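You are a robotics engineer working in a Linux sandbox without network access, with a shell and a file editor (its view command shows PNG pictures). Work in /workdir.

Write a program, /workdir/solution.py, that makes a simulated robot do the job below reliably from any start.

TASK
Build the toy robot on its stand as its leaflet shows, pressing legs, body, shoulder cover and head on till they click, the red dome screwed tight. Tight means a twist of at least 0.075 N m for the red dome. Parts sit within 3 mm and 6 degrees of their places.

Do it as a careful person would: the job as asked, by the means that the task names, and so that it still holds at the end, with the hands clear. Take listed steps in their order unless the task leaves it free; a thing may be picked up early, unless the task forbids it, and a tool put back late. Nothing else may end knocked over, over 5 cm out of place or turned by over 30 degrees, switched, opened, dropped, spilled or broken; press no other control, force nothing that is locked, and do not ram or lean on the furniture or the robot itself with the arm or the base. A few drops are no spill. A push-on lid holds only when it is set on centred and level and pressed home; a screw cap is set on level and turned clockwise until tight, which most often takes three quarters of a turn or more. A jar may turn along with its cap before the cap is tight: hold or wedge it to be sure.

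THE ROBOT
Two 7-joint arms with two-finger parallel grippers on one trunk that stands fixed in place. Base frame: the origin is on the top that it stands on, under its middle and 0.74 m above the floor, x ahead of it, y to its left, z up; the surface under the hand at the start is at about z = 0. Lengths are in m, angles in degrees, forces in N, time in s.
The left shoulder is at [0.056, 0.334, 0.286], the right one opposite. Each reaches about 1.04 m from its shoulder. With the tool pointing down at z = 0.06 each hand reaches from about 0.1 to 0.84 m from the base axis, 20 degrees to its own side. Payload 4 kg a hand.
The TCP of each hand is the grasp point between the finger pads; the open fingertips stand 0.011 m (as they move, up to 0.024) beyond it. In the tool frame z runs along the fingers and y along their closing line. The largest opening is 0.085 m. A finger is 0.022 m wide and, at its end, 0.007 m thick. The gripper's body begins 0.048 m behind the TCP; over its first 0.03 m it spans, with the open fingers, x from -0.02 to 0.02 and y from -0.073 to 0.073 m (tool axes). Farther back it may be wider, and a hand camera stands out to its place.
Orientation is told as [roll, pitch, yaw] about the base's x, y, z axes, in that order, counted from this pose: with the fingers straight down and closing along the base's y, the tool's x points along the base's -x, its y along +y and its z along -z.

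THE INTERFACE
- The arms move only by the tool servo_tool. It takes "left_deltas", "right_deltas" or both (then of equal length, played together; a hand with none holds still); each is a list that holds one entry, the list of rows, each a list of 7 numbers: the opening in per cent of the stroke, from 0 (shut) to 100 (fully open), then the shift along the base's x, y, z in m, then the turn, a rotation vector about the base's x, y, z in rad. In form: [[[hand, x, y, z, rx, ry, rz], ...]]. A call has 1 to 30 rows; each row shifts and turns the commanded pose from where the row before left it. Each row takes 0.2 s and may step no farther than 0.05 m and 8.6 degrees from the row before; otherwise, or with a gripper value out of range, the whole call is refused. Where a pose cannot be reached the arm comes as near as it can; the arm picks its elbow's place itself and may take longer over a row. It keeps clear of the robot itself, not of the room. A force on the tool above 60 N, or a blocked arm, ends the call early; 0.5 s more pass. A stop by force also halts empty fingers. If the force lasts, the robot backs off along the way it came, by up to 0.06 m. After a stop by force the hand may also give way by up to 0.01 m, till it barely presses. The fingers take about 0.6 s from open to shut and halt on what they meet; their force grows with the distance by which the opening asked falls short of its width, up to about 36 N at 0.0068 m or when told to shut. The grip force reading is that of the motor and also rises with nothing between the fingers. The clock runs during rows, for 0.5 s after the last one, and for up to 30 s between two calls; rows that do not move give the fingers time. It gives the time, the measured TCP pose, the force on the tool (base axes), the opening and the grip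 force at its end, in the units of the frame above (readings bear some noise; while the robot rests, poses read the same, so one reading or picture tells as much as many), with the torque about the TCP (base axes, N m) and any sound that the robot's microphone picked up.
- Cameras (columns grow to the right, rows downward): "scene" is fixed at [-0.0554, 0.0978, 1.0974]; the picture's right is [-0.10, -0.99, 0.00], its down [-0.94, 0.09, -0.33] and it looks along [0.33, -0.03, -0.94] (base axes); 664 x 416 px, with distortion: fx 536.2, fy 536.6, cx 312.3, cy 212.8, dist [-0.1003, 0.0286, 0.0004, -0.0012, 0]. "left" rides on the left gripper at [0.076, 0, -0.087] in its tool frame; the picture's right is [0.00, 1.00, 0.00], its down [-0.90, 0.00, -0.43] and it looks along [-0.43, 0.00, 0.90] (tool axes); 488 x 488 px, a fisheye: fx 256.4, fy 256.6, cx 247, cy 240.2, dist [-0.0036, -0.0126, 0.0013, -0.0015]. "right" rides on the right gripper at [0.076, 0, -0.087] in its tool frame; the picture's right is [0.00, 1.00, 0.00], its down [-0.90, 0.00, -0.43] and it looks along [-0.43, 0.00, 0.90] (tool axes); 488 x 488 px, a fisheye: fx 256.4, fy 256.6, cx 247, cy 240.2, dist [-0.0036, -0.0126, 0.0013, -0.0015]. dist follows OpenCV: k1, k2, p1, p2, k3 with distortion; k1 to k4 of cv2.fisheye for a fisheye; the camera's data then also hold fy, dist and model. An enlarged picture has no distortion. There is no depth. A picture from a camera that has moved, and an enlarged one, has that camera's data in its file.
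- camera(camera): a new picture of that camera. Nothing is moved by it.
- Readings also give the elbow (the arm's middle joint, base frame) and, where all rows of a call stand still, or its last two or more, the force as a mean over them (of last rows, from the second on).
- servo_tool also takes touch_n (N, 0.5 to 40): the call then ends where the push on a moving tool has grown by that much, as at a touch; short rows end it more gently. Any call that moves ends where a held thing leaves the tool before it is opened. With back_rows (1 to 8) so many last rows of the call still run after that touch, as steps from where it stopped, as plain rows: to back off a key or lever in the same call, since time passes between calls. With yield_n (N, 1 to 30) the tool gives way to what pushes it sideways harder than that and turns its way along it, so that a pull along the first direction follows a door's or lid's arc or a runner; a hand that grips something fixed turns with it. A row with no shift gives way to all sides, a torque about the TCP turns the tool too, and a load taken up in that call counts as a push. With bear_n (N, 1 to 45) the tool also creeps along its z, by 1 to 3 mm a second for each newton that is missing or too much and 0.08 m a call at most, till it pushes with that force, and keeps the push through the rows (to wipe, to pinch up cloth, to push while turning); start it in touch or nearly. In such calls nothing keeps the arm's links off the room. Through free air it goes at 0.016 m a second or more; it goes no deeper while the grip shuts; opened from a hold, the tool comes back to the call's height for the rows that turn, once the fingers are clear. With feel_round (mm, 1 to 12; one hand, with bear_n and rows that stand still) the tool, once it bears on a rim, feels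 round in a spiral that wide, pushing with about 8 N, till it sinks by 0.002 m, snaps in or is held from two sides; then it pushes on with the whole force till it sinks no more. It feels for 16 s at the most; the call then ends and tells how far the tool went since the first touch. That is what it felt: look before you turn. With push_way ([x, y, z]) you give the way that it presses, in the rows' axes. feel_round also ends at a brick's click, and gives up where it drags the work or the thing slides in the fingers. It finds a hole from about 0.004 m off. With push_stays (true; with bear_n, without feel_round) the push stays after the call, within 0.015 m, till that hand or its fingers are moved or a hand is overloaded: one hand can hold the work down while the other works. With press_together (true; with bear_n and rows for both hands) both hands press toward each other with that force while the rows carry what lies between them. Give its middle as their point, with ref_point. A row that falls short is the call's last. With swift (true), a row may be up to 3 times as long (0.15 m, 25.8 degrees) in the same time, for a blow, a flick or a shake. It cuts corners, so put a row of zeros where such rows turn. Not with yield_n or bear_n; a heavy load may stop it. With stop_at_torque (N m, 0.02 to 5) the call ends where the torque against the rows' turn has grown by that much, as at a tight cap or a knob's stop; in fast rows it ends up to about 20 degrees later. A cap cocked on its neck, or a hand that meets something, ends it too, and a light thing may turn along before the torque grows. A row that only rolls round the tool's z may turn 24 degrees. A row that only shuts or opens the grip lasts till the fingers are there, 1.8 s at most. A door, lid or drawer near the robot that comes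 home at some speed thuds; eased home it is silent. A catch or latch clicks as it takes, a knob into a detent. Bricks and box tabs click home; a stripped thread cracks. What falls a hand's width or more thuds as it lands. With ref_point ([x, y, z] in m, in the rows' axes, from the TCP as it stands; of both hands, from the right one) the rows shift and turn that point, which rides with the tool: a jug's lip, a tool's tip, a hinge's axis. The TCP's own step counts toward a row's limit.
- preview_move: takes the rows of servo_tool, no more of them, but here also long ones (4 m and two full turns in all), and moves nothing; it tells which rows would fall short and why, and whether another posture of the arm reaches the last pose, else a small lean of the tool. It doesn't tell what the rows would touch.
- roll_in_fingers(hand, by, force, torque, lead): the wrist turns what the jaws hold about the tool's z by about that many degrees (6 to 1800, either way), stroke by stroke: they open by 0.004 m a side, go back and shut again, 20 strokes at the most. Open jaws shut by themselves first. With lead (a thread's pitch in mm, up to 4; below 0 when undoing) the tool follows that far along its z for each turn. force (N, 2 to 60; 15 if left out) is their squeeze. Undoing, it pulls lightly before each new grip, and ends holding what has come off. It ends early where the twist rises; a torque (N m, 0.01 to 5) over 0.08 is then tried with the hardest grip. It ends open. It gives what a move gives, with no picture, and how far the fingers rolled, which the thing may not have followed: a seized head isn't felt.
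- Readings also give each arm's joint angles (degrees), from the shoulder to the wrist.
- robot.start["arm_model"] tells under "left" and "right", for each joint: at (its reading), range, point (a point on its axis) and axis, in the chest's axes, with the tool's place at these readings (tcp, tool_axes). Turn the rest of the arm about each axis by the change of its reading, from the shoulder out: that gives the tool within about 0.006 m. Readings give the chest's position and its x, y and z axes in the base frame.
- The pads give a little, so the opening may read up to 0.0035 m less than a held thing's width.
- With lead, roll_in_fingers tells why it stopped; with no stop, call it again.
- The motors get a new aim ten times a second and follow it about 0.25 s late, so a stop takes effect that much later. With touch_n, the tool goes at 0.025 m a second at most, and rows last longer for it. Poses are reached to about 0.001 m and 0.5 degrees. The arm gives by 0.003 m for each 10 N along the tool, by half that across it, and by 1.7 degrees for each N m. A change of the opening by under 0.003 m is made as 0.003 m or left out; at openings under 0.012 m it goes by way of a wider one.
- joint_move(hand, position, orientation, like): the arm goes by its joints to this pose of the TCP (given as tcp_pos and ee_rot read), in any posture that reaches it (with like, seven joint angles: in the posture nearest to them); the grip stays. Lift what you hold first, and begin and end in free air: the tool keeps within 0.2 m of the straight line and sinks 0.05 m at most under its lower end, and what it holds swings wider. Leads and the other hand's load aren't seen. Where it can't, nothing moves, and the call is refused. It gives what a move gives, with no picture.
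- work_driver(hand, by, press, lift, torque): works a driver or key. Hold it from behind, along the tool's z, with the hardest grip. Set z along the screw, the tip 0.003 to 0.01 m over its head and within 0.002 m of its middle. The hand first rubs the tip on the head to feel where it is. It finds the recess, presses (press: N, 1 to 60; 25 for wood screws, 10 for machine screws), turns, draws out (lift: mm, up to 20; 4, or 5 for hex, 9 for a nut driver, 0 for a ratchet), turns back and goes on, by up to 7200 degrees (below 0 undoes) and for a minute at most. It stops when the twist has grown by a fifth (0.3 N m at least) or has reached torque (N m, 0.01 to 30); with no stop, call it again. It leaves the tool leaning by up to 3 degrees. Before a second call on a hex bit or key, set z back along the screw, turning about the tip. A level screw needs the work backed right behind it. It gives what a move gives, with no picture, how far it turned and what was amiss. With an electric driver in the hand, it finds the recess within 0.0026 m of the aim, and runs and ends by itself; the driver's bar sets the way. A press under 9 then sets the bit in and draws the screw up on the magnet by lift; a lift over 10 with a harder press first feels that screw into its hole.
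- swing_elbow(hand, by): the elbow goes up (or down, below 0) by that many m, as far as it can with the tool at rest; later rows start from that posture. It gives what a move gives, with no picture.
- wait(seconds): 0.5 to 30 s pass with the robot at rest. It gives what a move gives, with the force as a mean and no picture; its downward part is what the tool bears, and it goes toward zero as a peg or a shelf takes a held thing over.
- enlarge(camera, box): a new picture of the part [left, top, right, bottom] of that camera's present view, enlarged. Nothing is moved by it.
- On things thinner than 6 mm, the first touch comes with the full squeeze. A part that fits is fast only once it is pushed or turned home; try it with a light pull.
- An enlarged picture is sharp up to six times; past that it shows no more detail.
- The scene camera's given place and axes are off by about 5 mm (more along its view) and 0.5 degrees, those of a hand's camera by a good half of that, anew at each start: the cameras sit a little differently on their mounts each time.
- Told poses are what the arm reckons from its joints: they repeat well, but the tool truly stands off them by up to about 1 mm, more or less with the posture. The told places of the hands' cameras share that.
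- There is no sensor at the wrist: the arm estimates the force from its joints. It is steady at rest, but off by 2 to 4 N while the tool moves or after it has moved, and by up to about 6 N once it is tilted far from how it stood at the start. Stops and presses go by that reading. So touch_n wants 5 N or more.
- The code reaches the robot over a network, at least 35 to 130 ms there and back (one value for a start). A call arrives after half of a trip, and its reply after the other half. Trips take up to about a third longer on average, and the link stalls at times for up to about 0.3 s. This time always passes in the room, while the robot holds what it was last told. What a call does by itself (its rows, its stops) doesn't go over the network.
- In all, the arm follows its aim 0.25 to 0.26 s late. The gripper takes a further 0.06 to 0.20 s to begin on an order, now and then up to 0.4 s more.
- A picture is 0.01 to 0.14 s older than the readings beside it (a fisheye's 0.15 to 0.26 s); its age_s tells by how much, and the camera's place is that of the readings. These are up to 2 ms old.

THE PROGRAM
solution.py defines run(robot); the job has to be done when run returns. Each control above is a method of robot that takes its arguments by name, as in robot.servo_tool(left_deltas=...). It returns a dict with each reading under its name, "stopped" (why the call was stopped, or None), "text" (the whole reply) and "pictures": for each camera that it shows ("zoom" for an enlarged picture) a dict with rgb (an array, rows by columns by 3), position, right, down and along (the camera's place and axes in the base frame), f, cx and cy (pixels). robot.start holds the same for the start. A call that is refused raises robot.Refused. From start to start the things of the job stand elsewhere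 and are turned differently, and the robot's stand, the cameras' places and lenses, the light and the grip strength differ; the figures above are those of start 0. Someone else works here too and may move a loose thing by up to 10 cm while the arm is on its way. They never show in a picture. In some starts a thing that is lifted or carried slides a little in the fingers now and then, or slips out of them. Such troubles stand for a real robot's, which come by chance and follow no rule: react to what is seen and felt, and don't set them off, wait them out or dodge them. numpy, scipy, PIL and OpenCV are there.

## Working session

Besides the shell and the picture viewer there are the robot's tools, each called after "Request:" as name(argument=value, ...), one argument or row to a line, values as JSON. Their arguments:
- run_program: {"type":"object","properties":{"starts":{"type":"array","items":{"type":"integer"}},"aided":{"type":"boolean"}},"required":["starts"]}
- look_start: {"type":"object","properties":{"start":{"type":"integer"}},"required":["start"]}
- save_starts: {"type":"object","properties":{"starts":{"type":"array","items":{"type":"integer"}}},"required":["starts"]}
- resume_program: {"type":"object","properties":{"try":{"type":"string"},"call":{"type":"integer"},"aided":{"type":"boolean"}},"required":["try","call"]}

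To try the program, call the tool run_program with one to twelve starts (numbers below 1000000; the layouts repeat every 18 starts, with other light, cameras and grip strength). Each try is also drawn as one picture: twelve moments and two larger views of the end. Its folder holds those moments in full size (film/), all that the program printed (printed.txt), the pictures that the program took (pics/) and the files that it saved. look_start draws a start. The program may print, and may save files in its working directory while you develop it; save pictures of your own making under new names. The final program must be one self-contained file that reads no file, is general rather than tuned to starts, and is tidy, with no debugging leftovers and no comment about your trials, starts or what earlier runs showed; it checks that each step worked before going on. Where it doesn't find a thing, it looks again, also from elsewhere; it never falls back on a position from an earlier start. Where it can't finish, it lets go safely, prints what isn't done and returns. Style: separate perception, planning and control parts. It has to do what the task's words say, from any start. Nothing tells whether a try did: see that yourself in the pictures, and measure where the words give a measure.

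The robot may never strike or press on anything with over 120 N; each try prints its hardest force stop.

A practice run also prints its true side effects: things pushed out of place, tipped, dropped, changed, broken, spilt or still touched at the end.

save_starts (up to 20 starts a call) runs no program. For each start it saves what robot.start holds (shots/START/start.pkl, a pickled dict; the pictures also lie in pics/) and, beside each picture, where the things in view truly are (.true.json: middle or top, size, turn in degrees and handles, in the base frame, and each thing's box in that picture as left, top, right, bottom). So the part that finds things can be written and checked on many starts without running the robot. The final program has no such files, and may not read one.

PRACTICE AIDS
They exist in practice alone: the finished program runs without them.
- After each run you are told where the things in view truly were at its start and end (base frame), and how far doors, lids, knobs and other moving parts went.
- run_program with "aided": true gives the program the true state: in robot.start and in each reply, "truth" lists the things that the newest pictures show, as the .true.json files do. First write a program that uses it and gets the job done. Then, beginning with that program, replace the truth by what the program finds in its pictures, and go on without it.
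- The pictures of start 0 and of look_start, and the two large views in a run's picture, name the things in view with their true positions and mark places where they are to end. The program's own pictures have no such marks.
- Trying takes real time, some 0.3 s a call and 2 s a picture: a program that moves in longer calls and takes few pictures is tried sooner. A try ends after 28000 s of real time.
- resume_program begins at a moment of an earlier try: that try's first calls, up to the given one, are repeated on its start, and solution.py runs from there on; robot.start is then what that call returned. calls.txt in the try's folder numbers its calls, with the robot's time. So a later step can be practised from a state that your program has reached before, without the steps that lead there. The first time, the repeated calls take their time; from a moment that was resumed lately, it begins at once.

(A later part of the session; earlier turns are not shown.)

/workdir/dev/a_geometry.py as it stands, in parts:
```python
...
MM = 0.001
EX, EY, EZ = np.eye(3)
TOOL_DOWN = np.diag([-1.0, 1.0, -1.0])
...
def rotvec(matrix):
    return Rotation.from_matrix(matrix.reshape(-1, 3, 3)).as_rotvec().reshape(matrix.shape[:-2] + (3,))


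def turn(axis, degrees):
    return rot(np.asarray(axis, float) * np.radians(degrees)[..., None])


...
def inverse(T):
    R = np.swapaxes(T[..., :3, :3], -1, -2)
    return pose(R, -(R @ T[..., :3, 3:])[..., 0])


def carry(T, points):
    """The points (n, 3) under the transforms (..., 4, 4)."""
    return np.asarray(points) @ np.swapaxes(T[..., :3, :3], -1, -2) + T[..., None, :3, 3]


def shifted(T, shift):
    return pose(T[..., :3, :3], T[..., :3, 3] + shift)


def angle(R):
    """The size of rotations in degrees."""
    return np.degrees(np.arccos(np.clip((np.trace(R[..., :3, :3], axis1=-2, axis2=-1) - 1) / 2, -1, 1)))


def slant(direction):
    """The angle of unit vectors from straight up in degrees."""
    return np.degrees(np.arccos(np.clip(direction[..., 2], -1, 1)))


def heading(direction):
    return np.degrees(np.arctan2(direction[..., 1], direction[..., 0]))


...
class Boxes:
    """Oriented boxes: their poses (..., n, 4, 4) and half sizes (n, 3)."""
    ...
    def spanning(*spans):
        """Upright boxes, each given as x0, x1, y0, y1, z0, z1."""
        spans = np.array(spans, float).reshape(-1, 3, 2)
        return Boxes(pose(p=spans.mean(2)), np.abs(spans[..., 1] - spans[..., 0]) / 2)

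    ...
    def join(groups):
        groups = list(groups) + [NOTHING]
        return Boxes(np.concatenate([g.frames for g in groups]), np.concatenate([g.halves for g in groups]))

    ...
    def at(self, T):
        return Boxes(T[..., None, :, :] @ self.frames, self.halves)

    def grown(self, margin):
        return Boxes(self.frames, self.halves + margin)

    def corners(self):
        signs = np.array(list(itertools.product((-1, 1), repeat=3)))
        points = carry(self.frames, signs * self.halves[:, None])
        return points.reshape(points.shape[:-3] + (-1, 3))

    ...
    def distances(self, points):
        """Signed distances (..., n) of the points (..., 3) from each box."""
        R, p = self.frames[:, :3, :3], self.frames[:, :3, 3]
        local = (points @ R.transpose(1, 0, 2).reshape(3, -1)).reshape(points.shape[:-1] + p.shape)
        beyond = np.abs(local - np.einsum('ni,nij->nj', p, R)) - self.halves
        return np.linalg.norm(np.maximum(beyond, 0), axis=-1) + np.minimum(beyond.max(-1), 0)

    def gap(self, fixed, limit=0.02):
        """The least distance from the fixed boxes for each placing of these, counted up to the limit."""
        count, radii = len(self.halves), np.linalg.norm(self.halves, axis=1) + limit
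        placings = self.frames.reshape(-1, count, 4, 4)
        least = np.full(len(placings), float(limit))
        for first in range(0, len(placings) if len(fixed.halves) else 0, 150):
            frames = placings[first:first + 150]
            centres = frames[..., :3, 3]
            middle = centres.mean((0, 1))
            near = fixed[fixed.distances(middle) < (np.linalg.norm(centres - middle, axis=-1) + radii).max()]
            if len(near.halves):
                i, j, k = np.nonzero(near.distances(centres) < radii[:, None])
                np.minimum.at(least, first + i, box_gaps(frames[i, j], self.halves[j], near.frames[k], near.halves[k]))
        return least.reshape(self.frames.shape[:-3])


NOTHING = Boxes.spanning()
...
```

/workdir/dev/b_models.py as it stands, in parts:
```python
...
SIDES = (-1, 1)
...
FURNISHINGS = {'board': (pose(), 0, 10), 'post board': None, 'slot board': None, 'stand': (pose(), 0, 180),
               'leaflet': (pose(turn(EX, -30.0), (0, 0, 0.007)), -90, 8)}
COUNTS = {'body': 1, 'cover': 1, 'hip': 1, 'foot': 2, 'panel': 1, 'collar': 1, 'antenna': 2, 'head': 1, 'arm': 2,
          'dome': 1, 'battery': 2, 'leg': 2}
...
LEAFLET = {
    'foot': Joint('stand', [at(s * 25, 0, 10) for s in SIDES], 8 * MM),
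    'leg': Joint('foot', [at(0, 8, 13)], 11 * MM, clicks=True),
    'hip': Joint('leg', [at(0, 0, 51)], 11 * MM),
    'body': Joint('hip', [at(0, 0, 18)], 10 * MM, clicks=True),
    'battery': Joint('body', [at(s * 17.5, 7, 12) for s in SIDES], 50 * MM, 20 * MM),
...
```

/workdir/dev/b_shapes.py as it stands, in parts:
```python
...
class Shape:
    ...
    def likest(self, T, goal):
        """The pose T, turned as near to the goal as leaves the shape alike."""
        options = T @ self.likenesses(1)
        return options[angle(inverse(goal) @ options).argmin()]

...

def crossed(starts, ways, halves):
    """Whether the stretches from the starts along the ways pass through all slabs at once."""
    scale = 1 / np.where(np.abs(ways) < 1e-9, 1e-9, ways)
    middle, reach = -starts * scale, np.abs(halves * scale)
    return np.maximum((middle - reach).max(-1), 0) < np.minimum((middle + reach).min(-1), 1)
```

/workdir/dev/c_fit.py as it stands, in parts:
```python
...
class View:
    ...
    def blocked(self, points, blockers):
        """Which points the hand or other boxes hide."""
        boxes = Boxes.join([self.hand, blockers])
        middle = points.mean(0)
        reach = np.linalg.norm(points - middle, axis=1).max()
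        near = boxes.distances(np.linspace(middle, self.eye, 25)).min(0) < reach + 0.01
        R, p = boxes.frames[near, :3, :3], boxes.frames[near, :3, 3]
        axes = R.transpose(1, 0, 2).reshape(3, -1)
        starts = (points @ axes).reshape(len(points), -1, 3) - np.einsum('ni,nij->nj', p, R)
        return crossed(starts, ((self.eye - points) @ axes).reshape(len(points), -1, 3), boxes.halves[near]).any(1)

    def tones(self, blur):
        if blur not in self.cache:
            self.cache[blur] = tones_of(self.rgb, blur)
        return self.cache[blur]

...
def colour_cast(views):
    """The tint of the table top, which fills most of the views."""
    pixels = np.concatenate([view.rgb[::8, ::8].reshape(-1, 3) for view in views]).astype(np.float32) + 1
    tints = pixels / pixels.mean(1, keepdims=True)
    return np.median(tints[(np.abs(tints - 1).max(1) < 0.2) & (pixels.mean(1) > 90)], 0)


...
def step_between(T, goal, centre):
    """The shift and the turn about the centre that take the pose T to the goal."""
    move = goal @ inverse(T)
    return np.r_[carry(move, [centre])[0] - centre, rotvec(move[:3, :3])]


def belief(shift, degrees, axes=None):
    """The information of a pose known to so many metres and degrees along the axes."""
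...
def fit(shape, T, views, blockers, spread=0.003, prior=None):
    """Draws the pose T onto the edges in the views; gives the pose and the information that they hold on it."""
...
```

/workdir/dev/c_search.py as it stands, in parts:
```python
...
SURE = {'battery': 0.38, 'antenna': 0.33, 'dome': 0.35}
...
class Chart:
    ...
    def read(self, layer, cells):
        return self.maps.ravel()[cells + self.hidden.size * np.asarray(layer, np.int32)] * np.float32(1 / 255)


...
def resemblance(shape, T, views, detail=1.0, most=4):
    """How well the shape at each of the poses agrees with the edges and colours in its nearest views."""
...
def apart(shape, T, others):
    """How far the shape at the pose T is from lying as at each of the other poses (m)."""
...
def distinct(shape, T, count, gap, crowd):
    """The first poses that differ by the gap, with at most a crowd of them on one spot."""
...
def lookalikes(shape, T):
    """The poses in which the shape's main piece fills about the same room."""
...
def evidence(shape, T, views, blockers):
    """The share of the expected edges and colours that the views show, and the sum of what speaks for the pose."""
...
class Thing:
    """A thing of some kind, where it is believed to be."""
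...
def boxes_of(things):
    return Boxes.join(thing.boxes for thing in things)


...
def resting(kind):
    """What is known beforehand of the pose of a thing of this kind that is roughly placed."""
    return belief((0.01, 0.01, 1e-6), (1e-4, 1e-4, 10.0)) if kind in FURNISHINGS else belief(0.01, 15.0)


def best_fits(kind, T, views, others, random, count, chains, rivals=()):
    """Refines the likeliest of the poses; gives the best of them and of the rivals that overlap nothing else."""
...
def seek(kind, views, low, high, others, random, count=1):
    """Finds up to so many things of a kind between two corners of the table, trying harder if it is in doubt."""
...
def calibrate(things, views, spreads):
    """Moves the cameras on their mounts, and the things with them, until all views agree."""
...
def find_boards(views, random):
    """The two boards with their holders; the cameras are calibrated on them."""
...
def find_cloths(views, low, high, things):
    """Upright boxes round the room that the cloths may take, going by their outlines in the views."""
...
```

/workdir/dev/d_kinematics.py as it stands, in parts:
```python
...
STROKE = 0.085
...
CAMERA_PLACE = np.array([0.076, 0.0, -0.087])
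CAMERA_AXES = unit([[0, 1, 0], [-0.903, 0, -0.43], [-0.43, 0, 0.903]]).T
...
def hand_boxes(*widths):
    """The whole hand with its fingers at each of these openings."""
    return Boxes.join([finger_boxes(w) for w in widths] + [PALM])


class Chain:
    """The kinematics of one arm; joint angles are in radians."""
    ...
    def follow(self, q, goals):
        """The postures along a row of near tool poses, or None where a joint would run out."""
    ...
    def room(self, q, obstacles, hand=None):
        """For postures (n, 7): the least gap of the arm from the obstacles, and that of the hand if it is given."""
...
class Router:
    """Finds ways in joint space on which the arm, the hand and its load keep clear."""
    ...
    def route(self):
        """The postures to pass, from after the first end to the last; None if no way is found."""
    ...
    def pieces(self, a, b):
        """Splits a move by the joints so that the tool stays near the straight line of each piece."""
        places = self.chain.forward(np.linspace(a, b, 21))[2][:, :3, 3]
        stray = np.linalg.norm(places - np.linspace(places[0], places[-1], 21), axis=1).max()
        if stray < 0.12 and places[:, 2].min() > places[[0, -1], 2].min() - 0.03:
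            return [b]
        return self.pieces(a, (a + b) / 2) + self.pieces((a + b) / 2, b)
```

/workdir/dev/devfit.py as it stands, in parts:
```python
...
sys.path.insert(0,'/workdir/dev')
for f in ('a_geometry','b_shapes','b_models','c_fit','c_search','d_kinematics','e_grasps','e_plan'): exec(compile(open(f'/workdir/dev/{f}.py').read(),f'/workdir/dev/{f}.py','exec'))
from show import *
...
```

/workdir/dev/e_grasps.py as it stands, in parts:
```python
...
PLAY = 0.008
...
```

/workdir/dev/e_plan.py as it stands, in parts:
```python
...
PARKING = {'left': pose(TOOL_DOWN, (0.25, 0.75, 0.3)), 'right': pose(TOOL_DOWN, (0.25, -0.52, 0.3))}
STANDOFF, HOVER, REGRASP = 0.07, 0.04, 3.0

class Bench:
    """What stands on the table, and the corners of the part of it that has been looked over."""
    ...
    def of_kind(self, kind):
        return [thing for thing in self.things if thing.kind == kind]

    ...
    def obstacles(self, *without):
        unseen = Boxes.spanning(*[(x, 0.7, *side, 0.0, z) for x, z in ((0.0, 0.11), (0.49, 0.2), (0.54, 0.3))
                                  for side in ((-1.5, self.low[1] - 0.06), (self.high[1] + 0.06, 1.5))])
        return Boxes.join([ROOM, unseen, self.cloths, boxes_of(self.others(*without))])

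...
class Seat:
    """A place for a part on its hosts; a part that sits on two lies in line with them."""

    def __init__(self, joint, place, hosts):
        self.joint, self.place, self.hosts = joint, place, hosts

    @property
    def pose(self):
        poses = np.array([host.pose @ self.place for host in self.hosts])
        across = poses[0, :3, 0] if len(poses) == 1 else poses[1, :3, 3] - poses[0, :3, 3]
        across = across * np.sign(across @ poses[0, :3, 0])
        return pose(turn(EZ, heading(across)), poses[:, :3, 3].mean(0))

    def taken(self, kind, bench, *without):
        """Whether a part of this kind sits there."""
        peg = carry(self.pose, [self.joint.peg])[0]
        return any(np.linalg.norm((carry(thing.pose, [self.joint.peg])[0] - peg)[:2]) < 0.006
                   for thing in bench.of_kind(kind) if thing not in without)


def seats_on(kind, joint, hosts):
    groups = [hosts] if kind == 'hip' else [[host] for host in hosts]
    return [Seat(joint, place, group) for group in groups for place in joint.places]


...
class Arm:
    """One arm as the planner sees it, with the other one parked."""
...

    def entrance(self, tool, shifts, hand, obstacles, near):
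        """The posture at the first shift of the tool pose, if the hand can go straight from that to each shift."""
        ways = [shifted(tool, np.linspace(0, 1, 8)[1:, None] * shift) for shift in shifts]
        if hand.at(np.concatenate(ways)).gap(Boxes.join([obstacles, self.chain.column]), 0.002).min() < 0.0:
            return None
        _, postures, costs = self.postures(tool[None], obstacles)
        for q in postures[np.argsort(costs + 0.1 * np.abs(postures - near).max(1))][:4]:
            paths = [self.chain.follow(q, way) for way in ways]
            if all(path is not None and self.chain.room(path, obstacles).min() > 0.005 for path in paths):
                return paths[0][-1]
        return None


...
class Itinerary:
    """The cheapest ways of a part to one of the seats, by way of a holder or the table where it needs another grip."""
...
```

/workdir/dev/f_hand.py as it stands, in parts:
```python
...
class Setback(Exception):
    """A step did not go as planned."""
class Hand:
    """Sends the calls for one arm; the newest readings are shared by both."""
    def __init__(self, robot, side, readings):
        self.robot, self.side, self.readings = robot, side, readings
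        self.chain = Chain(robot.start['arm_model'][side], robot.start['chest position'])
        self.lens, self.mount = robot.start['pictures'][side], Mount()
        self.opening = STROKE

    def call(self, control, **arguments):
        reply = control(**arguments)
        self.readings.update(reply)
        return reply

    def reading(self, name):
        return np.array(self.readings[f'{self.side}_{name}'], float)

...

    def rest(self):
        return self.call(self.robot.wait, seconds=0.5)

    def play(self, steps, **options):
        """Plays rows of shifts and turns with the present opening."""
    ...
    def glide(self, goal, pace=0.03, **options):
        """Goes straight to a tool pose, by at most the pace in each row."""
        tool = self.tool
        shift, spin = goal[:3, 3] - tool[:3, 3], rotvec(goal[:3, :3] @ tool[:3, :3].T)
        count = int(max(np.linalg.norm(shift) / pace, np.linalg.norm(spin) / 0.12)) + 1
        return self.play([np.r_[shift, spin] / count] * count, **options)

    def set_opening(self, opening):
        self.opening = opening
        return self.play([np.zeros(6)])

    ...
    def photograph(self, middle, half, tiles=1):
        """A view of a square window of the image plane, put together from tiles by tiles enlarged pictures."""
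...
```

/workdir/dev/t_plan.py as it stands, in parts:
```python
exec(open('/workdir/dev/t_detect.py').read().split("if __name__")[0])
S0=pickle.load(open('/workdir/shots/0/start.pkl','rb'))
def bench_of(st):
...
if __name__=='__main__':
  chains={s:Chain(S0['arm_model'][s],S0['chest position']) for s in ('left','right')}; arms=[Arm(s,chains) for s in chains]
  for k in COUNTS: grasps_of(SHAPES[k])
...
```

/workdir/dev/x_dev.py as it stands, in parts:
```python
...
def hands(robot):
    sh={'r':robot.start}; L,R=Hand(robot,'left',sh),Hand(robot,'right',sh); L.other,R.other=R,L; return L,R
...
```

```bash
cd /workdir/dev
python3 - <<'E'
s=open('a_geometry.py').read()
s=s.replace('''    def gap(self, fixed''','''    def hide(self, points, eye):
        """Which of the points (n, 3) the boxes hide from an eye."""
        middle = points.mean(0)
        reach = np.linalg.norm(points - middle, axis=1).max()
        near = self[self.distances(np.linspace(middle, eye, 25)).min(0) < reach + 0.01]
        R, p = near.frames[:, :3, :3], near.frames[:, :3, 3]
        axes, shape = R.transpose(1, 0, 2).reshape(3, -1), (len(points),) + p.shape
        starts = (points @ axes).reshape(shape) - np.einsum('ni,nij->nj', p, R)
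        return crossed(starts, ((eye - points) @ axes).reshape(shape), near.halves).any(1)

    def gap(self, fixed''')
t=open('b_shapes.py').read()
k=t.index("\n\ndef crossed")
s+=t[k:]; open('b_shapes.py','w').write(t[:k])
open('a_geometry.py','w').write(s)
s=open('c_fit.py').read()
a=s.index("        boxes = Boxes.join([self.hand, blockers])"); b=s.index("    def tones(self")
s=s[:a]+"        return Boxes.join([self.hand, blockers.grown(-0.6 * MM)]).hide(points, self.eye)\n\n"+s[b:]
open('c_fit.py','w').write(s)
E
cat > c_track.py <<'E'


# ======================================================================================================================
# Perception: keeping track of things that have been found
# ======================================================================================================================

def sure(thing):
    return thing.share > SURE.get(thing.kind, 0.45)


def refit(thing, views, others, prior, spread=0.002):
    """The thing where the views show it, near where it is believed to be."""
    blockers = boxes_of(others)
    T = fit(thing.shape, thing.pose, views, blockers, spread, prior)[0]
    return Thing(thing.kind, T, evidence(thing.shape, T, views, blockers)[0])


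def reconsider(thing, views, others):
    """The best fit of the thing and of the poses that look like its own."""
    def weight(option):
        return evidence(option.shape, option.pose, views, boxes_of(others))[1]

    poses = lookalikes(thing.shape, thing.pose)
    poses = poses[poses[:, 2, 2] > 0.99] if thing.kind in FURNISHINGS else poses
    return max((refit(Thing(thing.kind, T), views, others, resting(thing.kind), 0.003) for T in poses), key=weight)


def in_fingers(thing, tool, view, others):
    """The held thing where the view shows it; it can only have slid and turned between the pads."""
    axes, centre = tool[:3, :3], tool[:3, 3]
    found = refit(thing, [view], others, belief((0.0008, 0.001, 0.0008), (0.3, 2.0, 0.3), axes))
    if found.share < 0.55 or apart(thing.shape, found.pose, thing.pose) > 0.0015:
        slides = np.stack(np.meshgrid(np.arange(-12, 13), 0, np.arange(-12, 13)), -1).reshape(-1, 3) * MM @ axes.T
        R = turn(axes[:, 1], np.arange(-30.0, 31, 3))[:, None]
        T = pose(R, centre + slides - R @ centre).reshape(-1, 4, 4) @ thing.pose
        for each in distinct(thing.shape, T[np.argsort(-resemblance(thing.shape, T, [view]))[:300]], 4, 0.003, 4):
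            prior = belief((0.003, 0.001, 0.003), (0.3, 5.0, 0.3), axes)
            rival = refit(Thing(thing.kind, each), [view], others, prior, 0.0015)
            found = rival if rival.share > found.share + 0.02 else found
    return found
E
python3 - <<'E'
s=open('/workdir/dev/e_plan.py').read()
s=s.replace('''    def entrance(self''','''    def viewpoint(self, thing, bearing, distance, obstacles, near):
        """The cost and the posture for a good look down at a thing from about this bearing."""
        swing, steep, farther = (v.ravel() for v in np.meshgrid([0, -25, 25, -50, 50], [36, 24, 48, 10], [1, 1.3, 1.7]))
        sights = -turn(EZ, 1.0 * bearing + swing) @ turn(EY, 1.0 * steep) @ EZ
        eyes = thing.middle - sights * distance * farther[:, None]
        probes = thing.middle + 0.6 * (carry(thing.pose, thing.shape.hull) - thing.middle)
        hidden = np.array([obstacles.hide(probes[probes[:, 2] >= thing.middle[2]], eye).mean() for eye in eyes])
        seen = sights @ (VIEWING @ CAMERA_AXES)
        x, y = np.moveaxis(seen[..., :2] / np.maximum(seen[..., 2:], 0.01), -1, 0)
        costs = (np.abs(swing) / 30 + np.abs(steep - 36) / 18 + 2 * (farther - 1) + 4 * hidden
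                 + slant(-VIEWING[:, None, :, 2]) / 50 + np.where((np.abs(x) < 0.3) & (-0.5 < y) & (y < 0.22), 0, np.inf))
        order = np.argsort(costs, axis=None)[:np.isfinite(costs).sum()]
        for batch in np.array_split(order, len(order) // 120):
            turned, eye = np.unravel_index(batch, costs.shape)
            tools = pose(VIEWING[turned], eyes[eye] - VIEWING[turned] @ CAMERA_PLACE)
            clear = hand_boxes(STROKE).at(tools).gap(Boxes.join([obstacles, self.partner]), 0.03) > 0.022
            index, postures, awkward = self.postures(tools[clear], obstacles)
            totals = costs.ravel()[batch[clear][index]] + 1.5 * awkward + 0.25 * np.abs(postures - near).max(1)
            if (awkward < 1.0).any():
                return totals.min(), postures[totals.argmin()]
        return np.inf, None

    def entrance(self''')
s=s.replace('''STANDOFF, HOVER''','''VIEWING = (turn(EZ, np.arange(0.0, 360, 30))[:, None] @ turn(EX, np.array([0.0, -20, 20]))[:, None, None]
           @ turn(EY, np.array([0.0, -20, 20, -40]))[:, None, None, None]).reshape(-1, 3, 3) @ TOOL_DOWN
STANDOFF, HOVER''')
s=s.replace('''        unseen = Boxes.spanning(*[(x, 0.7, *side, 0.0, z) for x, z in ((0.0, 0.11), (0.49, 0.2), (0.54, 0.3))
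                                  for side in ((-1.5, self.low[1] - 0.06), (self.high[1] + 0.06, 1.5))])
''','''        sides = [(-1.5, self.low[1] - 0.06), (self.high[1] + 0.06, 1.5)] if self.of_kind('leaflet') else [(-1.5, 1.5)]
        unseen = Boxes.spanning(*[(x, 0.7, *side, 0.0, z) for side in sides for x, z in UNSEEN_HEIGHTS])
''').replace('''STANDOFF, HOVER''','''UNSEEN_HEIGHTS = ((0.0, 0.11), (0.49, 0.2), (0.54, 0.3))
STANDOFF, HOVER''')
open('/workdir/dev/e_plan.py','w').write(s)

s=open('/workdir/dev/f_hand.py').read()
s=s.replace('''        self.opening = STROKE
''','''        self.opening, self.load, self.hold = STROKE, None, np.eye(4)
''',1)
s=s.replace('''        self.readings.update(reply)
''','''        self.readings.update(reply)
        if self.load:
            self.load.pose = self.tool @ inverse(self.hold)
''')
s=s.replace('''    def rest(self):''','''    @property
    def boxes(self):
        """The hand and its load in the tool frame."""
        load = self.load.shape.boxes.at(inverse(self.hold)) if self.load else NOTHING
        return Boxes.join([hand_boxes(self.width), load])

    def rest(self):''')
s=s.replace('''    def set_opening(self''','''    def settle(self, goal):
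        """Brings the tool as exactly to a pose as it can."""
        for _ in range(3):
            if self.glide(goal)['stopped']:
                raise Setback(f'the {self.side} hand was stopped on its way')
            tool = self.tool
            if np.linalg.norm((goal - tool)[:3, 3]) < 0.15 * MM and angle(inverse(goal) @ tool) < 0.15:
                break

    def set_opening(self''')
s+='''
    def look_at(self, points):
        """A view that takes in the points."""
        self.rest()
        local = (carry(inverse(self.tool), points) - CAMERA_PLACE) @ CAMERA_AXES
        plane = np.clip(local[:, :2] / np.maximum(local[:, 2:], 0.01), -0.9, 0.9)
        half = min(max(np.ptp(plane, axis=0).max() / 2 + 0.06, 0.17), 0.8)
        return self.photograph((plane.min(0) + plane.max(0)) / 2, half, 1 + int(half > 0.5))
'''
open('/workdir/dev/f_hand.py','w').write(s)
s=open('/workdir/dev/c_search.py').read()
s=s.replace('''    @property
    def middle(self):
        return carry(self.pose, [self.shape.middle])[0]
''','''    @property
    def middle(self):
        return carry(self.pose, [self.shape.middle])[0]

    @property
    def hull(self):
        return carry(self.pose, self.shape.hull)

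    def become(self, found):
        self.pose, self.share = found.pose, found.share
''')
open('/workdir/dev/c_search.py','w').write(s)
E
cat > g_crew.py <<'E'


class Crew:
    """Moves the two arms clear of everything; one is parked while the other works."""

    def __init__(self, robot, bench):
        readings = dict(robot.start)
        self.bench, self.hands = bench, {side: Hand(robot, side, readings) for side in PARKING}
        chains = {side: hand.chain for side, hand in self.hands.items()}
        self.arms, self.active = {side: Arm(side, chains) for side in chains}, None

    def other(self, hand):
        return next(other for other in self.hands.values() if other is not hand)

    def obstacles(self, hand):
        other = self.other(hand)
        return Boxes.join([self.bench.obstacles(hand.load), other.chain.boxes(other.posture)])

    def engage(self, side):
        """The hand of this side, once the other one is out of its way."""
        hand = self.hands[side]
        if self.active != side:
            self.park(self.other(hand))
            self.active = side
        return hand

    def park(self, hand):
        if not self.reach(hand, PARKING[hand.side]):
            raise Setback(f'the {hand.side} arm finds no way out')

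    def reach(self, hand, tool):
        """Brings the tool to a pose in free air, in an easy posture; tells whether there was a way."""
        obstacles = self.obstacles(hand)
        _, postures, awkward = hand.chain.postures(tool[None])
        costs = 2 * awkward + 0.3 * np.abs(postures - hand.posture).max(1)
        usable = hand.chain.room(postures, obstacles, hand.boxes) > 0.015
        return any(self.travel(hand, q) for q in postures[usable][np.argsort(costs[usable])][:3])

    def travel(self, hand, posture):
        """Goes to a posture by the joints; tells whether there was a way."""
        for _ in range(3):
            if np.abs(hand.posture - posture).max() < 0.005:
                break
            router = Router(hand.chain, self.obstacles(hand), hand.boxes, [hand.posture, posture])
            way = router.route()
            if way is None:
                return False
            for q in [q for a, b in zip([hand.posture] + way, way) for q in router.pieces(a, b)]:
                hand.swing(q)
                if np.abs(hand.posture - q).max() > np.radians(20):
                    note('posture off', np.degrees(q).round(), np.degrees(hand.posture).round())
                    break
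            else:
                break
        return True

    def can_glide(self, hand, goal):
        """Whether the straight way to a tool pose is within reach and well clear."""
        way = hand.chain.follow(hand.posture, shifted(goal, np.linspace(0.8, 0, 5)[:, None] * (hand.tool - goal)[:3, 3]))
        if way is None:
            return False
        gaps = hand.chain.room(way, self.obstacles(hand), hand.boxes)
        return gaps.min() > min(gaps[0] - 0.001, 0.012)


class Scout:
    """Takes the pictures from which the bench is kept up to date."""

    ROWS = {'right': ((0.0, 0.22, (0.05, -0.15, -0.35)), (180.0, 0.42, (-0.42, -0.22, -0.02))),
            'left': ((0.0, 0.22, (0.85, 0.65, 0.45, 0.25)), (180.0, 0.42, (0.15, 0.35, 0.55, 0.75, 0.92)))}

    def __init__(self, crew):
        self.crew, self.bench, self.random = crew, crew.bench, np.random.default_rng(1)

    def overhead(self, side, x, y, yaw):
        """A list with a wide view from high above this spot, or an empty one if it is out of reach."""
        hand = self.crew.engage(side)
        for ahead, spin in itertools.product((0.0, 0.04, -0.04), (0, 25, -25)):
            R = turn(EZ, yaw + spin) @ turn(EY, 7.0) @ TOOL_DOWN
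            if self.crew.reach(hand, pose(R, (x + ahead, y, 0.36) - R @ CAMERA_PLACE)):
                hand.rest()
                return [hand.photograph((0, -0.33), 0.66, 2)]
        return []

    def sweep(self, low=-1.0, high=1.0, shift=0.0):
        """Wide views of the table between two values of y."""
        return [view for side, rows in self.ROWS.items() for yaw, x, ys in rows for y in ys if low < y < high
                for view in self.overhead(side, x + shift / 3, y + shift, yaw)]

    def survey(self):
        """Finds everything on the table, and where the cameras sit on their mounts."""
        bench, views = self.bench, self.sweep()
        for hand in self.crew.hands.values():
            hand.mount.cast = colour_cast([view for view in views if view.mount is hand.mount])
        for attempt in range(4):
            views += self.sweep(shift=0.08) if attempt == 2 else []
            things = find_boards(views, self.random)
            if len(things) == 2:
                low, high = np.sort([board.middle for board in things], 0)
                things += seek('stand', views, low - 0.2 * EX, high + 0.2 * EX, things, self.random)
            if len(things) == 3 and things[2].share > 0.3:
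                break
        else:
            raise Setback('the stand and the boards were not found')
        calibrate(things, views, np.geomspace(0.002, 0.0004, 4))
        bench.things, stand = things, things[2]
        bench.low, bench.high = np.array([0.02, low[1] - 0.24]), np.array([0.53, high[1] + 0.24])
        for kind, count in COUNTS.items():
            bench.things += seek(kind, views, bench.low, bench.high, bench.things, self.random, count)
        bench.cloths = find_cloths(views, bench.low, bench.high, bench.things)
        self.find_leaflet(stand.middle[1])
        close = self.views_of(stand, heading(stand.pose[:3, 1]))
        stand.become(reconsider(stand, close, bench.others(stand)))
        other = self.crew.other(self.crew.hands[self.crew.active])
        sample_part = min(bench.of_kind('hip') + bench.of_kind('cover') + bench.of_kind('head') + [stand],
                          key=lambda thing: np.linalg.norm(thing.middle[:2] - other.chain.shoulder[:2] - (0.3, 0)))
        close += self.views_of(sample_part, 0.0, [other.side])
        calibrate([thing for thing in bench.things if sure(thing) or thing.kind in FURNISHINGS], views + close,
                  np.geomspace(0.0015, 0.0004, 4))
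        hook('survey', self, views, close)

    def find_leaflet(self, y):
        """Looks ahead for the leaflet, which leans behind the work."""
        hand, views = self.crew.engage('left'), []
        for x, aside in ((0.26, 0.12), (0.26, -0.08)):
            R = turn(EY, -22.0) @ TOOL_DOWN
            if any(self.crew.reach(hand, pose(R, (x + ahead, y + aside, 0.36) - R @ CAMERA_PLACE)) for ahead in (0, 0.04)):
                hand.rest()
                views.append(hand.photograph((0, -0.2), 0.75, 2))
        rest, yaw, spread = FURNISHINGS['leaflet']
        spots = self.random.uniform((0.42, y - 0.15, 0), (0.56, y + 0.25, 0), (40000, 3))
        T = pose(turn(EZ, yaw + self.random.uniform(-spread, spread, len(spots))), spots) @ rest
        self.bench.things += best_fits('leaflet', T, views, self.bench.things, self.random, 1, 60)
        hook('leaflet', self, views)

    def views_of(self, thing, bearing, sides=None):
        """Close views of a thing from this bearing and from the opposite one, by the hand that is best placed."""
        crew, obstacles, views = self.crew, self.bench.obstacles(thing), []
        distance = max(0.17, 1.05 * thing.shape.size)

        def viewpoint(side, turned):
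            return crew.arms[side].viewpoint(thing, bearing + turned, distance, Boxes.join([obstacles, thing.boxes]),
                                             obstacles, crew.hands[side].posture)

        costs = {side: [viewpoint(side, turned)[0] for turned in (0, 180)] for side in sides or crew.hands}
        side = min(costs, key=lambda side: np.minimum(costs[side], 9).sum() + 2.0 * (side != crew.active))
        hand = crew.engage(side)
        hand.set_opening(STROKE)
        for turned in 180 * np.argsort(costs[side]):
            posture = viewpoint(side, turned)[1]
            if posture is not None and crew.travel(hand, posture):
                views.append(hand.look_at(thing.middle + 1.1 * (thing.hull - thing.middle)))
        return views

    def examine(self, part):
        """Makes sure how a loose part lies, and looks for it if it is not there; tells whether it was found."""
        for attempt in range(4):
            axis = part.pose[:3, 2 if abs(part.pose[2, 1]) > 0.7 else 1]
            views, others = self.views_of(part, heading(axis) + 30 * (attempt % 2)), self.bench.others(part)
            found = reconsider(part, views, others) if views else Thing(part.kind, part.pose, 0.0)
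            hook('examine', self, part, found, views)
            part.become(found)
            if sure(part):
                return True
            if attempt < 3:
                self.search(part, attempt)
        return False

    def search(self, part, effort):
        """Looks for a part round where it was, or with more effort all over the table."""
        bench, (x, y, _) = self.bench, part.middle
        if effort == 0:
            side = 'left' if y > 0 else 'right'
            views = self.overhead(side, max(x - 0.08, 0.15), y, 0.0) + self.overhead(side, min(x + 0.1, 0.44), y, 180.0)
            low, high = np.maximum((x - 0.17, y - 0.17), bench.low - 0.05), np.minimum((x + 0.17, y + 0.17), bench.high + 0.05)
        else:
            low, high = bench.low - 0.05, bench.high + 0.05
            views = self.sweep(low[1] - 0.05, high[1] + 0.05, 0.07 * (effort - 1))
        for found in seek(part.kind, views, low, high, bench.others(part), self.random) if views else []:
            note('search', part.kind, effort, found.middle, found.share)
            part.become(found)
E
python3 - <<'E'
s=open('/workdir/dev/e_plan.py').read()
s=s.replace("def viewpoint(self, thing, bearing, distance, obstacles, near):","def viewpoint(self, thing, bearing, distance, obstacles, others, near):")
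s=s.replace("probes = thing.middle + 0.6 * (carry(thing.pose, thing.shape.hull) - thing.middle)","probes = thing.middle + 0.6 * (thing.hull - thing.middle)").replace("hidden = np.array([obstacles.hide(","hidden = np.array([others.hide(")
open('/workdir/dev/e_plan.py','w').write(s)
E
cat > h_build.py <<'E'


# ======================================================================================================================
# Control: taking parts and fitting them
# ======================================================================================================================

class Builder:
    """Puts the toy together step by step."""

    def __init__(self, robot):
        self.robot, self.bench = robot, Bench()
        self.crew = Crew(robot, self.bench)
        self.scout, self.fitted = Scout(self.crew), {kind: [] for kind in LEAFLET}

    def build(self):
        if not self.bench.things:
            self.scout.survey()
        self.fitted['stand'] = self.bench.of_kind('stand')
        for kind, joint in LEAFLET.items():
            while len(self.fitted[kind]) < COUNTS[kind]:
                hook('step', self, kind)
                self.fit_one(kind, joint)

    def fit_one(self, kind, joint):
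        bench, crew = self.bench, self.crew
        seats = [seat for seat in seats_on(kind, joint, self.fitted[joint.host])
                 if not seat.taken(kind, bench, *bench.others(*self.fitted[kind]))]
        part = max((thing for thing in bench.of_kind(kind) if thing not in self.fitted[kind]), key=lambda t: t.share)
        for attempt in range(6):
            if not self.scout.examine(part):
                raise Setback(f'a {kind} was not found')
            itinerary = Itinerary(bench, list(crew.arms.values()), part, seats, REGRASP + attempt)
            pick = itinerary.pick({side: hand.posture for side, hand in crew.hands.items()}, crew.active)
            if pick is None:
                raise Setback(f'the {kind} cannot be gripped')
            hand = self.take(part, pick, itinerary.grasps.widths[pick.grasp])
            placing = itinerary.placing(pick.arm, pick.grasp, hand.hold, hand.posture)
            if placing is None or not crew.travel(hand, placing.posture):
                raise Setback(f'the {kind} cannot be put anywhere')
            hook('placing', self, hand, placing)
            if placing.seat is None:
                self.put_down(hand, placing)
            else:
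                self.insert(hand, placing)
            if placing.seat in seats:
                part.pose = part.shape.likest(part.pose, placing.seat.pose)
                self.fitted[kind].append(part)
                return
        raise Setback(f'the {kind} could not be fitted')

    def take(self, part, pick, width):
        """Grips a part and lifts it."""
        hand = self.crew.engage(pick.arm.side)
        part.pose = pick.pose
        if not self.crew.travel(hand, pick.posture):
            raise Setback(f'there is no way to the {part.kind}')
        view = hand.look_at(part.hull)
        found = refit(part, [view], self.bench.others(part), belief(0.0007, 0.7))
        hook('take', self, part, found, [view], pick, width)
        part.become(found)
        tool = part.pose @ pick.hold
        hand.opening = width + PLAY
        hand.settle(shifted(tool, -0.6 * STANDOFF * tool[:3, 2]))
        if hand.glide(tool, 0.005, touch_n=8)['stopped']:
            raise Setback(f'the fingers met something at the {part.kind}')
        hand.set_opening(0.0)
        note('gripped', hand.width, width, hand.reading('finger_force'))
        if not -0.005 < hand.width - width < 0.002:
            raise Setback(f'the grip on the {part.kind} is wrong')
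        hand.load, hand.hold = part, pick.hold
        hand.glide(shifted(hand.tool, STANDOFF * EZ), 0.01)
        self.check_hold(hand, hand.look_at(part.hull))
        return hand

    def check_hold(self, hand, view):
        found = in_fingers(hand.load, hand.tool, view, self.bench.others(hand.load))
        hook('hold', self, hand, found, view)
        hand.load.become(found)
        hand.hold = inverse(found.pose) @ hand.tool

    def let_go(self, hand):
        """Opens the fingers a little and draws the hand back."""
        hand.load = None
        hand.set_opening(min(hand.width + PLAY, STROKE))
        tool = hand.tool
        hand.glide(shifted(tool, -STANDOFF * tool[:3, 2]), 0.012)

    def put_down(self, hand, placing):
        part = hand.load
        self.check_hold(hand, hand.look_at(part.hull))
        tool = placing.pose @ hand.hold
        hand.settle(shifted(tool, 0.006 * EZ))
        reply = hand.glide(shifted(tool, -0.001 * EZ), 0.001, touch_n=5)
        note('put down', reply['stopped'], (hand.tool - tool)[:3, 3] / MM, hand.reading('contact_force'))
        self.let_go(hand)
        part.pose = placing.pose

    def side_views(self, hand, points):
        """Views of the points from a little to each side, with the tool turned as it is."""
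        tool, views = hand.tool, []
        back, aside = -tool[:3, 0] * (1 - EZ), tool[:3, 1] * (1 - EZ)
        for side in SIDES:
            shifts = [0.035 * (back + side * aside), 0.035 * side * aside, 0.03 * (side * aside + EZ), 0.03 * back]
            goal = next((goal for goal in shifted(tool, shifts) if self.crew.can_glide(hand, goal)), None)
            if goal is not None:
                hand.glide(goal)
                views.append(hand.look_at(points))
        hand.glide(tool)
        return views

    def insert(self, hand, placing):
        part, seat, joint = hand.load, placing.seat, placing.seat.joint
        turned = inverse(seat.pose) @ placing.pose
        around_seat = carry(seat.pose, [joint.peg])[0] + Boxes.spanning((-0.04, 0.04, -0.04, 0.04, -0.01, 0.02)).corners()
        views = self.side_views(hand, around_seat)
        self.check_hold(hand, hand.look_at(part.hull))
        for host in seat.hosts:
            found = refit(host, views, self.bench.others(host, part), belief(0.001, (0.2, 0.2, 1.0)))
            hook('host', self, host, found, views)
            host.become(found)
        hand.settle(shifted(seat.pose @ turned @ hand.hold, (joint.entry + 0.005) * EZ))
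        view = hand.look_at(np.concatenate([part.hull, around_seat]))
        self.check_hold(hand, view)
        for host in seat.hosts:
            found = refit(host, views + [view], self.bench.others(host, part), belief(0.001, (0.2, 0.2, 1.0)), 0.001)
            hook('host', self, host, found, [view])
            host.become(found)
        home = seat.pose @ turned @ hand.hold
        for offset in [(0, 0)] + [turn(EZ, a)[:2, 0] * r for r in (0.7, 1.4) for a in np.arange(0.0, 360, 60)]:
            tool = shifted(home, np.r_[offset, 0] * MM)
            hand.settle(shifted(tool, (joint.entry + 0.002) * EZ))
            reply = hand.glide(shifted(tool, (placing.drop - 0.002) * EZ), 0.001, touch_n=6)
            height = (hand.tool - home)[2, 3]
            note('probe', np.round(offset, 1), reply['stopped'], (hand.tool - home)[:3, 3] / MM, hand.reading('contact_force'), reply['text'][-200:])
            if height < joint.entry - 0.003:
                break
        else:
            raise Setback(f'the {part.kind} does not go in')
        if joint.clicks:
            reply = hand.play(np.zeros((10, 6)), bear_n=30, push_way=[0, 0, -1])
            note('press', reply['stopped'], (hand.tool - home)[:3, 3] / MM, hand.reading('contact_force'), reply['text'][-300:])
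        self.let_go(hand)
        part.pose = seat.pose @ turned
        views = [hand.look_at(part.hull)]
        found = refit(part, views, self.bench.others(part), belief(0.002, 2.0), 0.003)
        hook('seated', self, part, found, views)


def run(robot):
    try:
        Builder(robot).build()
    except Setback as setback:
        print('Not finished:', setback)
E
cat > x_hooks.py <<'E'


# ---- development only
import pickle, time, os, traceback
np.set_printoptions(precision=2, suppress=True, linewidth=200)
cv2.setNumThreads(1)
DEV = dict(calls=0, n=0, t=0.0, truth=[])
def note(*a): print(f"[{DEV['calls']} {DEV['t']:.0f}s]", *a, flush=True)
_call = Hand.call
def counted(self, control, **a):
    DEV['calls'] += 1; r = _call(self, control, **a); DEV['t'] = r.get('t', DEV['t'])
    if r.get('truth'): DEV['truth'] = r['truth']
    if r.get('sound'): note('SOUND', r['sound'])
    if r.get('stopped') and 'touch_n' not in a: note('STOPPED', r['stopped'])
    return r
Hand.call = counted
def raw(v): return dict(rgb=cv2.imencode('.png', v.rgb)[1], told=v.told, f=v.f, centre=v.centre, offset=v.mount.offset, cast=v.mount.cast, sag=v.sag, hand=(v.hand.frames, v.hand.halves))
def snap(tag, views, things, others=()):
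    DEV['n'] += 1
    pickle.dump(dict(views=[raw(v) for v in views], things=[(t.kind, t.pose) for t in things], others=[(t.kind, t.pose) for t in others], truth=DEV['truth']), open(f"v{DEV['n']:03d}_{tag}.pkl", 'wb'))
    return DEV['n']
def delta(a, b, axes=np.eye(3)):
    s = step_between(a.pose, b.pose, a.middle); return f'{s[:3] @ axes * 1000} {np.degrees(s[3:] @ axes)} share {b.share:.2f}'
def offtruth(t):
    c = [x for x in DEV['truth'] if t.kind in x['name']]
    if not c: return ''
    x = min(c, key=lambda x: np.linalg.norm(t.middle - x['centre'])); return f" truth-est {(np.array(x['centre']) - t.middle) * 1000} tilt {x['tilt']} yaw {x['yaw']}"
def hook(what, s, *a):
    b = s.bench
    if what == 'survey':
        note('survey', snap('survey', a[0] + a[1], b.things), ' '.join(f'{t.kind[:4]}:{t.share * 100:.0f}' for t in b.things), *[np.r_[h.mount.offset[:3, 3] * 1000, np.degrees(rotvec(h.mount.offset[:3, :3]))] for h in s.crew.hands.values()])
    elif what == 'leaflet':
        note('leaflet', snap('leaflet', a[0], b.of_kind('leaflet')), [(t.pose[:3, 3].round(3), t.share) for t in b.of_kind('leaflet')])
    elif what == 'step':
        note('=====', a[0], f'cpu {time.process_time():.0f}')
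        pickle.dump(dict(things=[(t.kind, t.pose, t.share) for t in b.things], cloths=(b.cloths.frames, b.cloths.halves), low=b.low, high=b.high, active=s.crew.active, n=DEV['n'], calls=DEV['calls'],
                         fitted={k: [b.things.index(t) for t in v] for k, v in s.fitted.items()}, hands={k: (h.mount.offset, h.mount.cast, h.opening, h.lens) for k, h in s.crew.hands.items()}), open(f"state_{DEV['calls']}.pkl", 'wb'))
    elif what in ('examine', 'take', 'host', 'seated'):
        part, found, views = a[:3]
        extra = f" {a[3].arm.side} tilt {slant(-(a[3].pose @ a[3].hold)[:3, 2]):.0f} w {a[4] * 1000:.0f}" if what == 'take' else ''
        note(what, part.kind, snap(what, views, [found], b.others(part)), len(views), delta(part, found) + offtruth(found) + extra)
    elif what == 'hold':
        hand, found, view = a
        note(what, found.kind, snap(what, [view], [found], b.others(hand.load)), delta(hand.load, found, hand.tool[:3, :3]) + offtruth(found))
    elif what == 'placing':
        note(what, 'table' if a[1].seat is None else a[1].seat.joint.host, a[1].pose[:3, 3] * 1000, f'drop {a[1].drop * 1000:.0f} tilt {slant(-a[0].tool[:3, 2]):.0f}')
_init = Builder.__init__
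def resumed(self, robot):
    if not RESUME: return _init(self, robot)
    s = pickle.load(open(RESUME, 'rb'))
    robot.start.setdefault('arm_model', pickle.load(open('/workdir/shots/0/start.pkl', 'rb'))['arm_model'])
    robot.start['pictures'] = {k: v[3] for k, v in s['hands'].items()}
    _init(self, robot); b = self.bench
    b.things = [Thing(*x) for x in s['things']]; b.cloths = Boxes(*s['cloths']); b.low, b.high = s['low'], s['high']
    self.crew.active, DEV['n'], DEV['calls'] = s['active'], s['n'], s['calls']
    self.fitted = {k: [b.things[i] for i in v] for k, v in s['fitted'].items()}
    for k, h in self.crew.hands.items(): h.mount.offset, h.mount.cast, h.opening = s['hands'][k][:3]; h.mount.doubt = 0.0005
Builder.__init__ = resumed
E
cat > mk.sh <<'E'
#!/bin/bash
# mk.sh [state file to resume from] [extra dev file]
cd /workdir/dev
cat a_geometry.py b_shapes.py b_models.py c_fit.py c_search.py c_track.py d_kinematics.py e_grasps.py e_plan.py f_hand.py g_crew.py h_build.py x_hooks.py $2 > ../solution.py
echo "RESUME = '$1'" >> ../solution.py
python3 -m pyflakes ../solution.py 2>/dev/null | grep -v "imported but unused"; python3 -c "compile(open('/workdir/solution.py').read(),'s','exec')"
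E
chmod +x mk.sh; sed -i "s/'c_search','d_kinematics'/'c_search','c_track','d_kinematics'/" devfit.py; ./mk.sh; cat > /tmp/g.py <<'E'
exec(open('/workdir/dev/t_plan.py').read().split("if __name__")[0])
chains={s:Chain(S0['arm_model'][s],S0['chest position']) for s in ('left','right')}; arms=[Arm(s,chains) for s in chains]
b=bench_of(0)
for t in b.things[2:9]:
  for a in arms:
    t0=time.time(); r=[a.viewpoint(t,be,0.17,b.obstacles(),b.obstacles(t),np.radians(S0[a.side+'_joint angles'])) for be in (0,180)]
    print(t.kind,a.side,[round(x[0],2) for x in r],[np.degrees(x[1]).round() for x in r if x[1] is not None],round(time.time()-t0,2))
E
python3 /tmp/g.py; python3 -c "
import pickle; s=pickle.load(open('/workdir/shots/0/start.pkl','rb')); print(s.keys())"
```

```text
dict_keys(['stopped', 'text', 't', 'left_tcp_pos', 'left_ee_rot', 'left_contact_force', 'left_wrist_torque', 'left_width', 'left_finger_force', 'left_joint angles', 'left_elbow', 'right_tcp_pos', 'right_ee_rot', 'right_contact_force', 'right_wrist_torque', 'right_width', 'right_finger_force', 'right_joint angles', 'right_elbow', 'chest position', 'chest axes', 'pictures', 'arm_model'])Traceback (most recent call last):
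  File "/tmp/g.py", line 1, in <module>
    exec(open('/workdir/dev/t_plan.py').read().split("if __name__")[0])
    ~~~~^^^^^^^^^^^^^^^^^^^^^^^^^^^^^^^^^^^^^^^^^^^^^^^^^^^^^^^^^^^^^^^
  File "<string>", line 1
    exec(open('/workdir/dev/t_detect.py').read().split("
                                                       ^
SyntaxError: unterminated string literal (detected at line 1)
```

```bash
cd /workdir/dev; python3 - <<'E'
s=open('t_plan.py').read().replace('''exec(open('/workdir/dev/t_detect.py').read().split("if __name__")[0])''','''exec(open('/workdir/dev/t_detect.py').read().split("if __na"+"me__")[0])''')
open('t_plan.py','w').write(s)
E
python3 /tmp/g.py; cat > /tmp/mon.sh <<'E'
#!/bin/bash
for i in $(seq 1 2000); do echo "$(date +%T) $(free -m | awk '/Mem/{print $3}') $(ps -eo rss,pcpu,cmd | grep -i python | grep -v grep | awk '{printf "%d/%d ",$1/1000,$2}')"; sleep 20; done > /tmp/mon.txt
E
chmod +x /tmp/mon.sh; (setsid /tmp/mon.sh >/dev/null 2>&1 &)
```

```text
stand left [np.float64(0.79), np.float64(1.27)] [array([ 20.,  32.,   0., 124., -24.,  39.,  61.]), array([ 53.,  26.,  -0., 127.,   0.,  28., 157.])] 0.42
stand right [np.float64(0.83), np.float64(0.15)] [array([ 45.,  41.,   0., 102., -27.,  46.,  35.]), array([ 68.,  39.,   0., 101.,   0.,  40., 112.])] 0.38
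body left [np.float64(1.01), np.float64(1.22)] [array([-14.,  46.,   0.,  81.,   0.,  81.,  47.]), array([-26.,  25.,   0., 128., 121., -31.,  75.])] 0.32
body right [np.float64(2.65), np.float64(0.78)] [array([ 51.,  67.,  -0.,  39., -26.,  58.,  17.]), array([67., 63., -0., 45., 14., 56., 47.])] 0.18
cover left [np.float64(0.88), np.float64(1.15)] [array([ 45.,  31.,   0., 121., -32.,  38.,  42.]), array([ 78.,  24.,   0., 117.,  -0.,  39., 102.])] 0.34
cover right [np.float64(0.69), np.float64(0.84)] [array([ 29.,  39.,   0., 114., -26.,  51., 108.]), array([ 69.,  26.,   0., 121.,  -0.,  34., 141.])] 0.28
hip left [np.float64(0.73), np.float64(0.77)] [array([ 16.,  29.,  -0., 120.,   0.,  31., -16.]), array([ -5.,  30., -31., 127.,  30.,  30., 131.])] 0.33
hip right [np.float64(0.84), np.float64(0.17)] [array([ 58.,  60.,  -0.,  50.,   0.,  69., -58.]), array([ 61.,  57.,   0.,  59.,  -0.,  65., 119.])] 0.46
foot left [np.float64(0.7), np.float64(2.25)] [array([-19.,  33.,   0., 115.,  -5.,  51.,  83.]), array([-15.,  17.,   0., 139.,  -0.,  23., 165.])] 0.27
foot right [np.float64(1.08), np.float64(0.78)] [array([ 61.,  62.,  -0.,  50., -20.,  59., -22.]), array([77., 55., -0., 63., 24., 41., 84.])] 0.18
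foot left [np.float64(1.46), np.float64(2.44)] [array([  1.,  33.,   0., 116., -10.,  58., 123.]), array([ 78.,  33.,   0., 140.,  20.,  35., 139.])] 0.18
foot right [np.float64(0.91), np.float64(0.93)] [array([ 60.,  45.,  -0.,  89., -27.,  49.,  19.]), array([76., 43.,  0., 85.,  0., 51., 74.])] 0.49
panel left [np.float64(0.7), np.float64(1.43)] [array([-48.,  35.,   0., 116.,  -5.,  49.,  82.]), array([-68.,  30.,   0., 130., 153., -36.,  63.])] 0.21
panel right [np.float64(2.98), np.float64(2.72)] [array([ 65.,  69.,  -0.,  36., -21.,  55.,  -0.]), array([78., 72., -0., 33.,  1., 47., 45.])] 0.12
```

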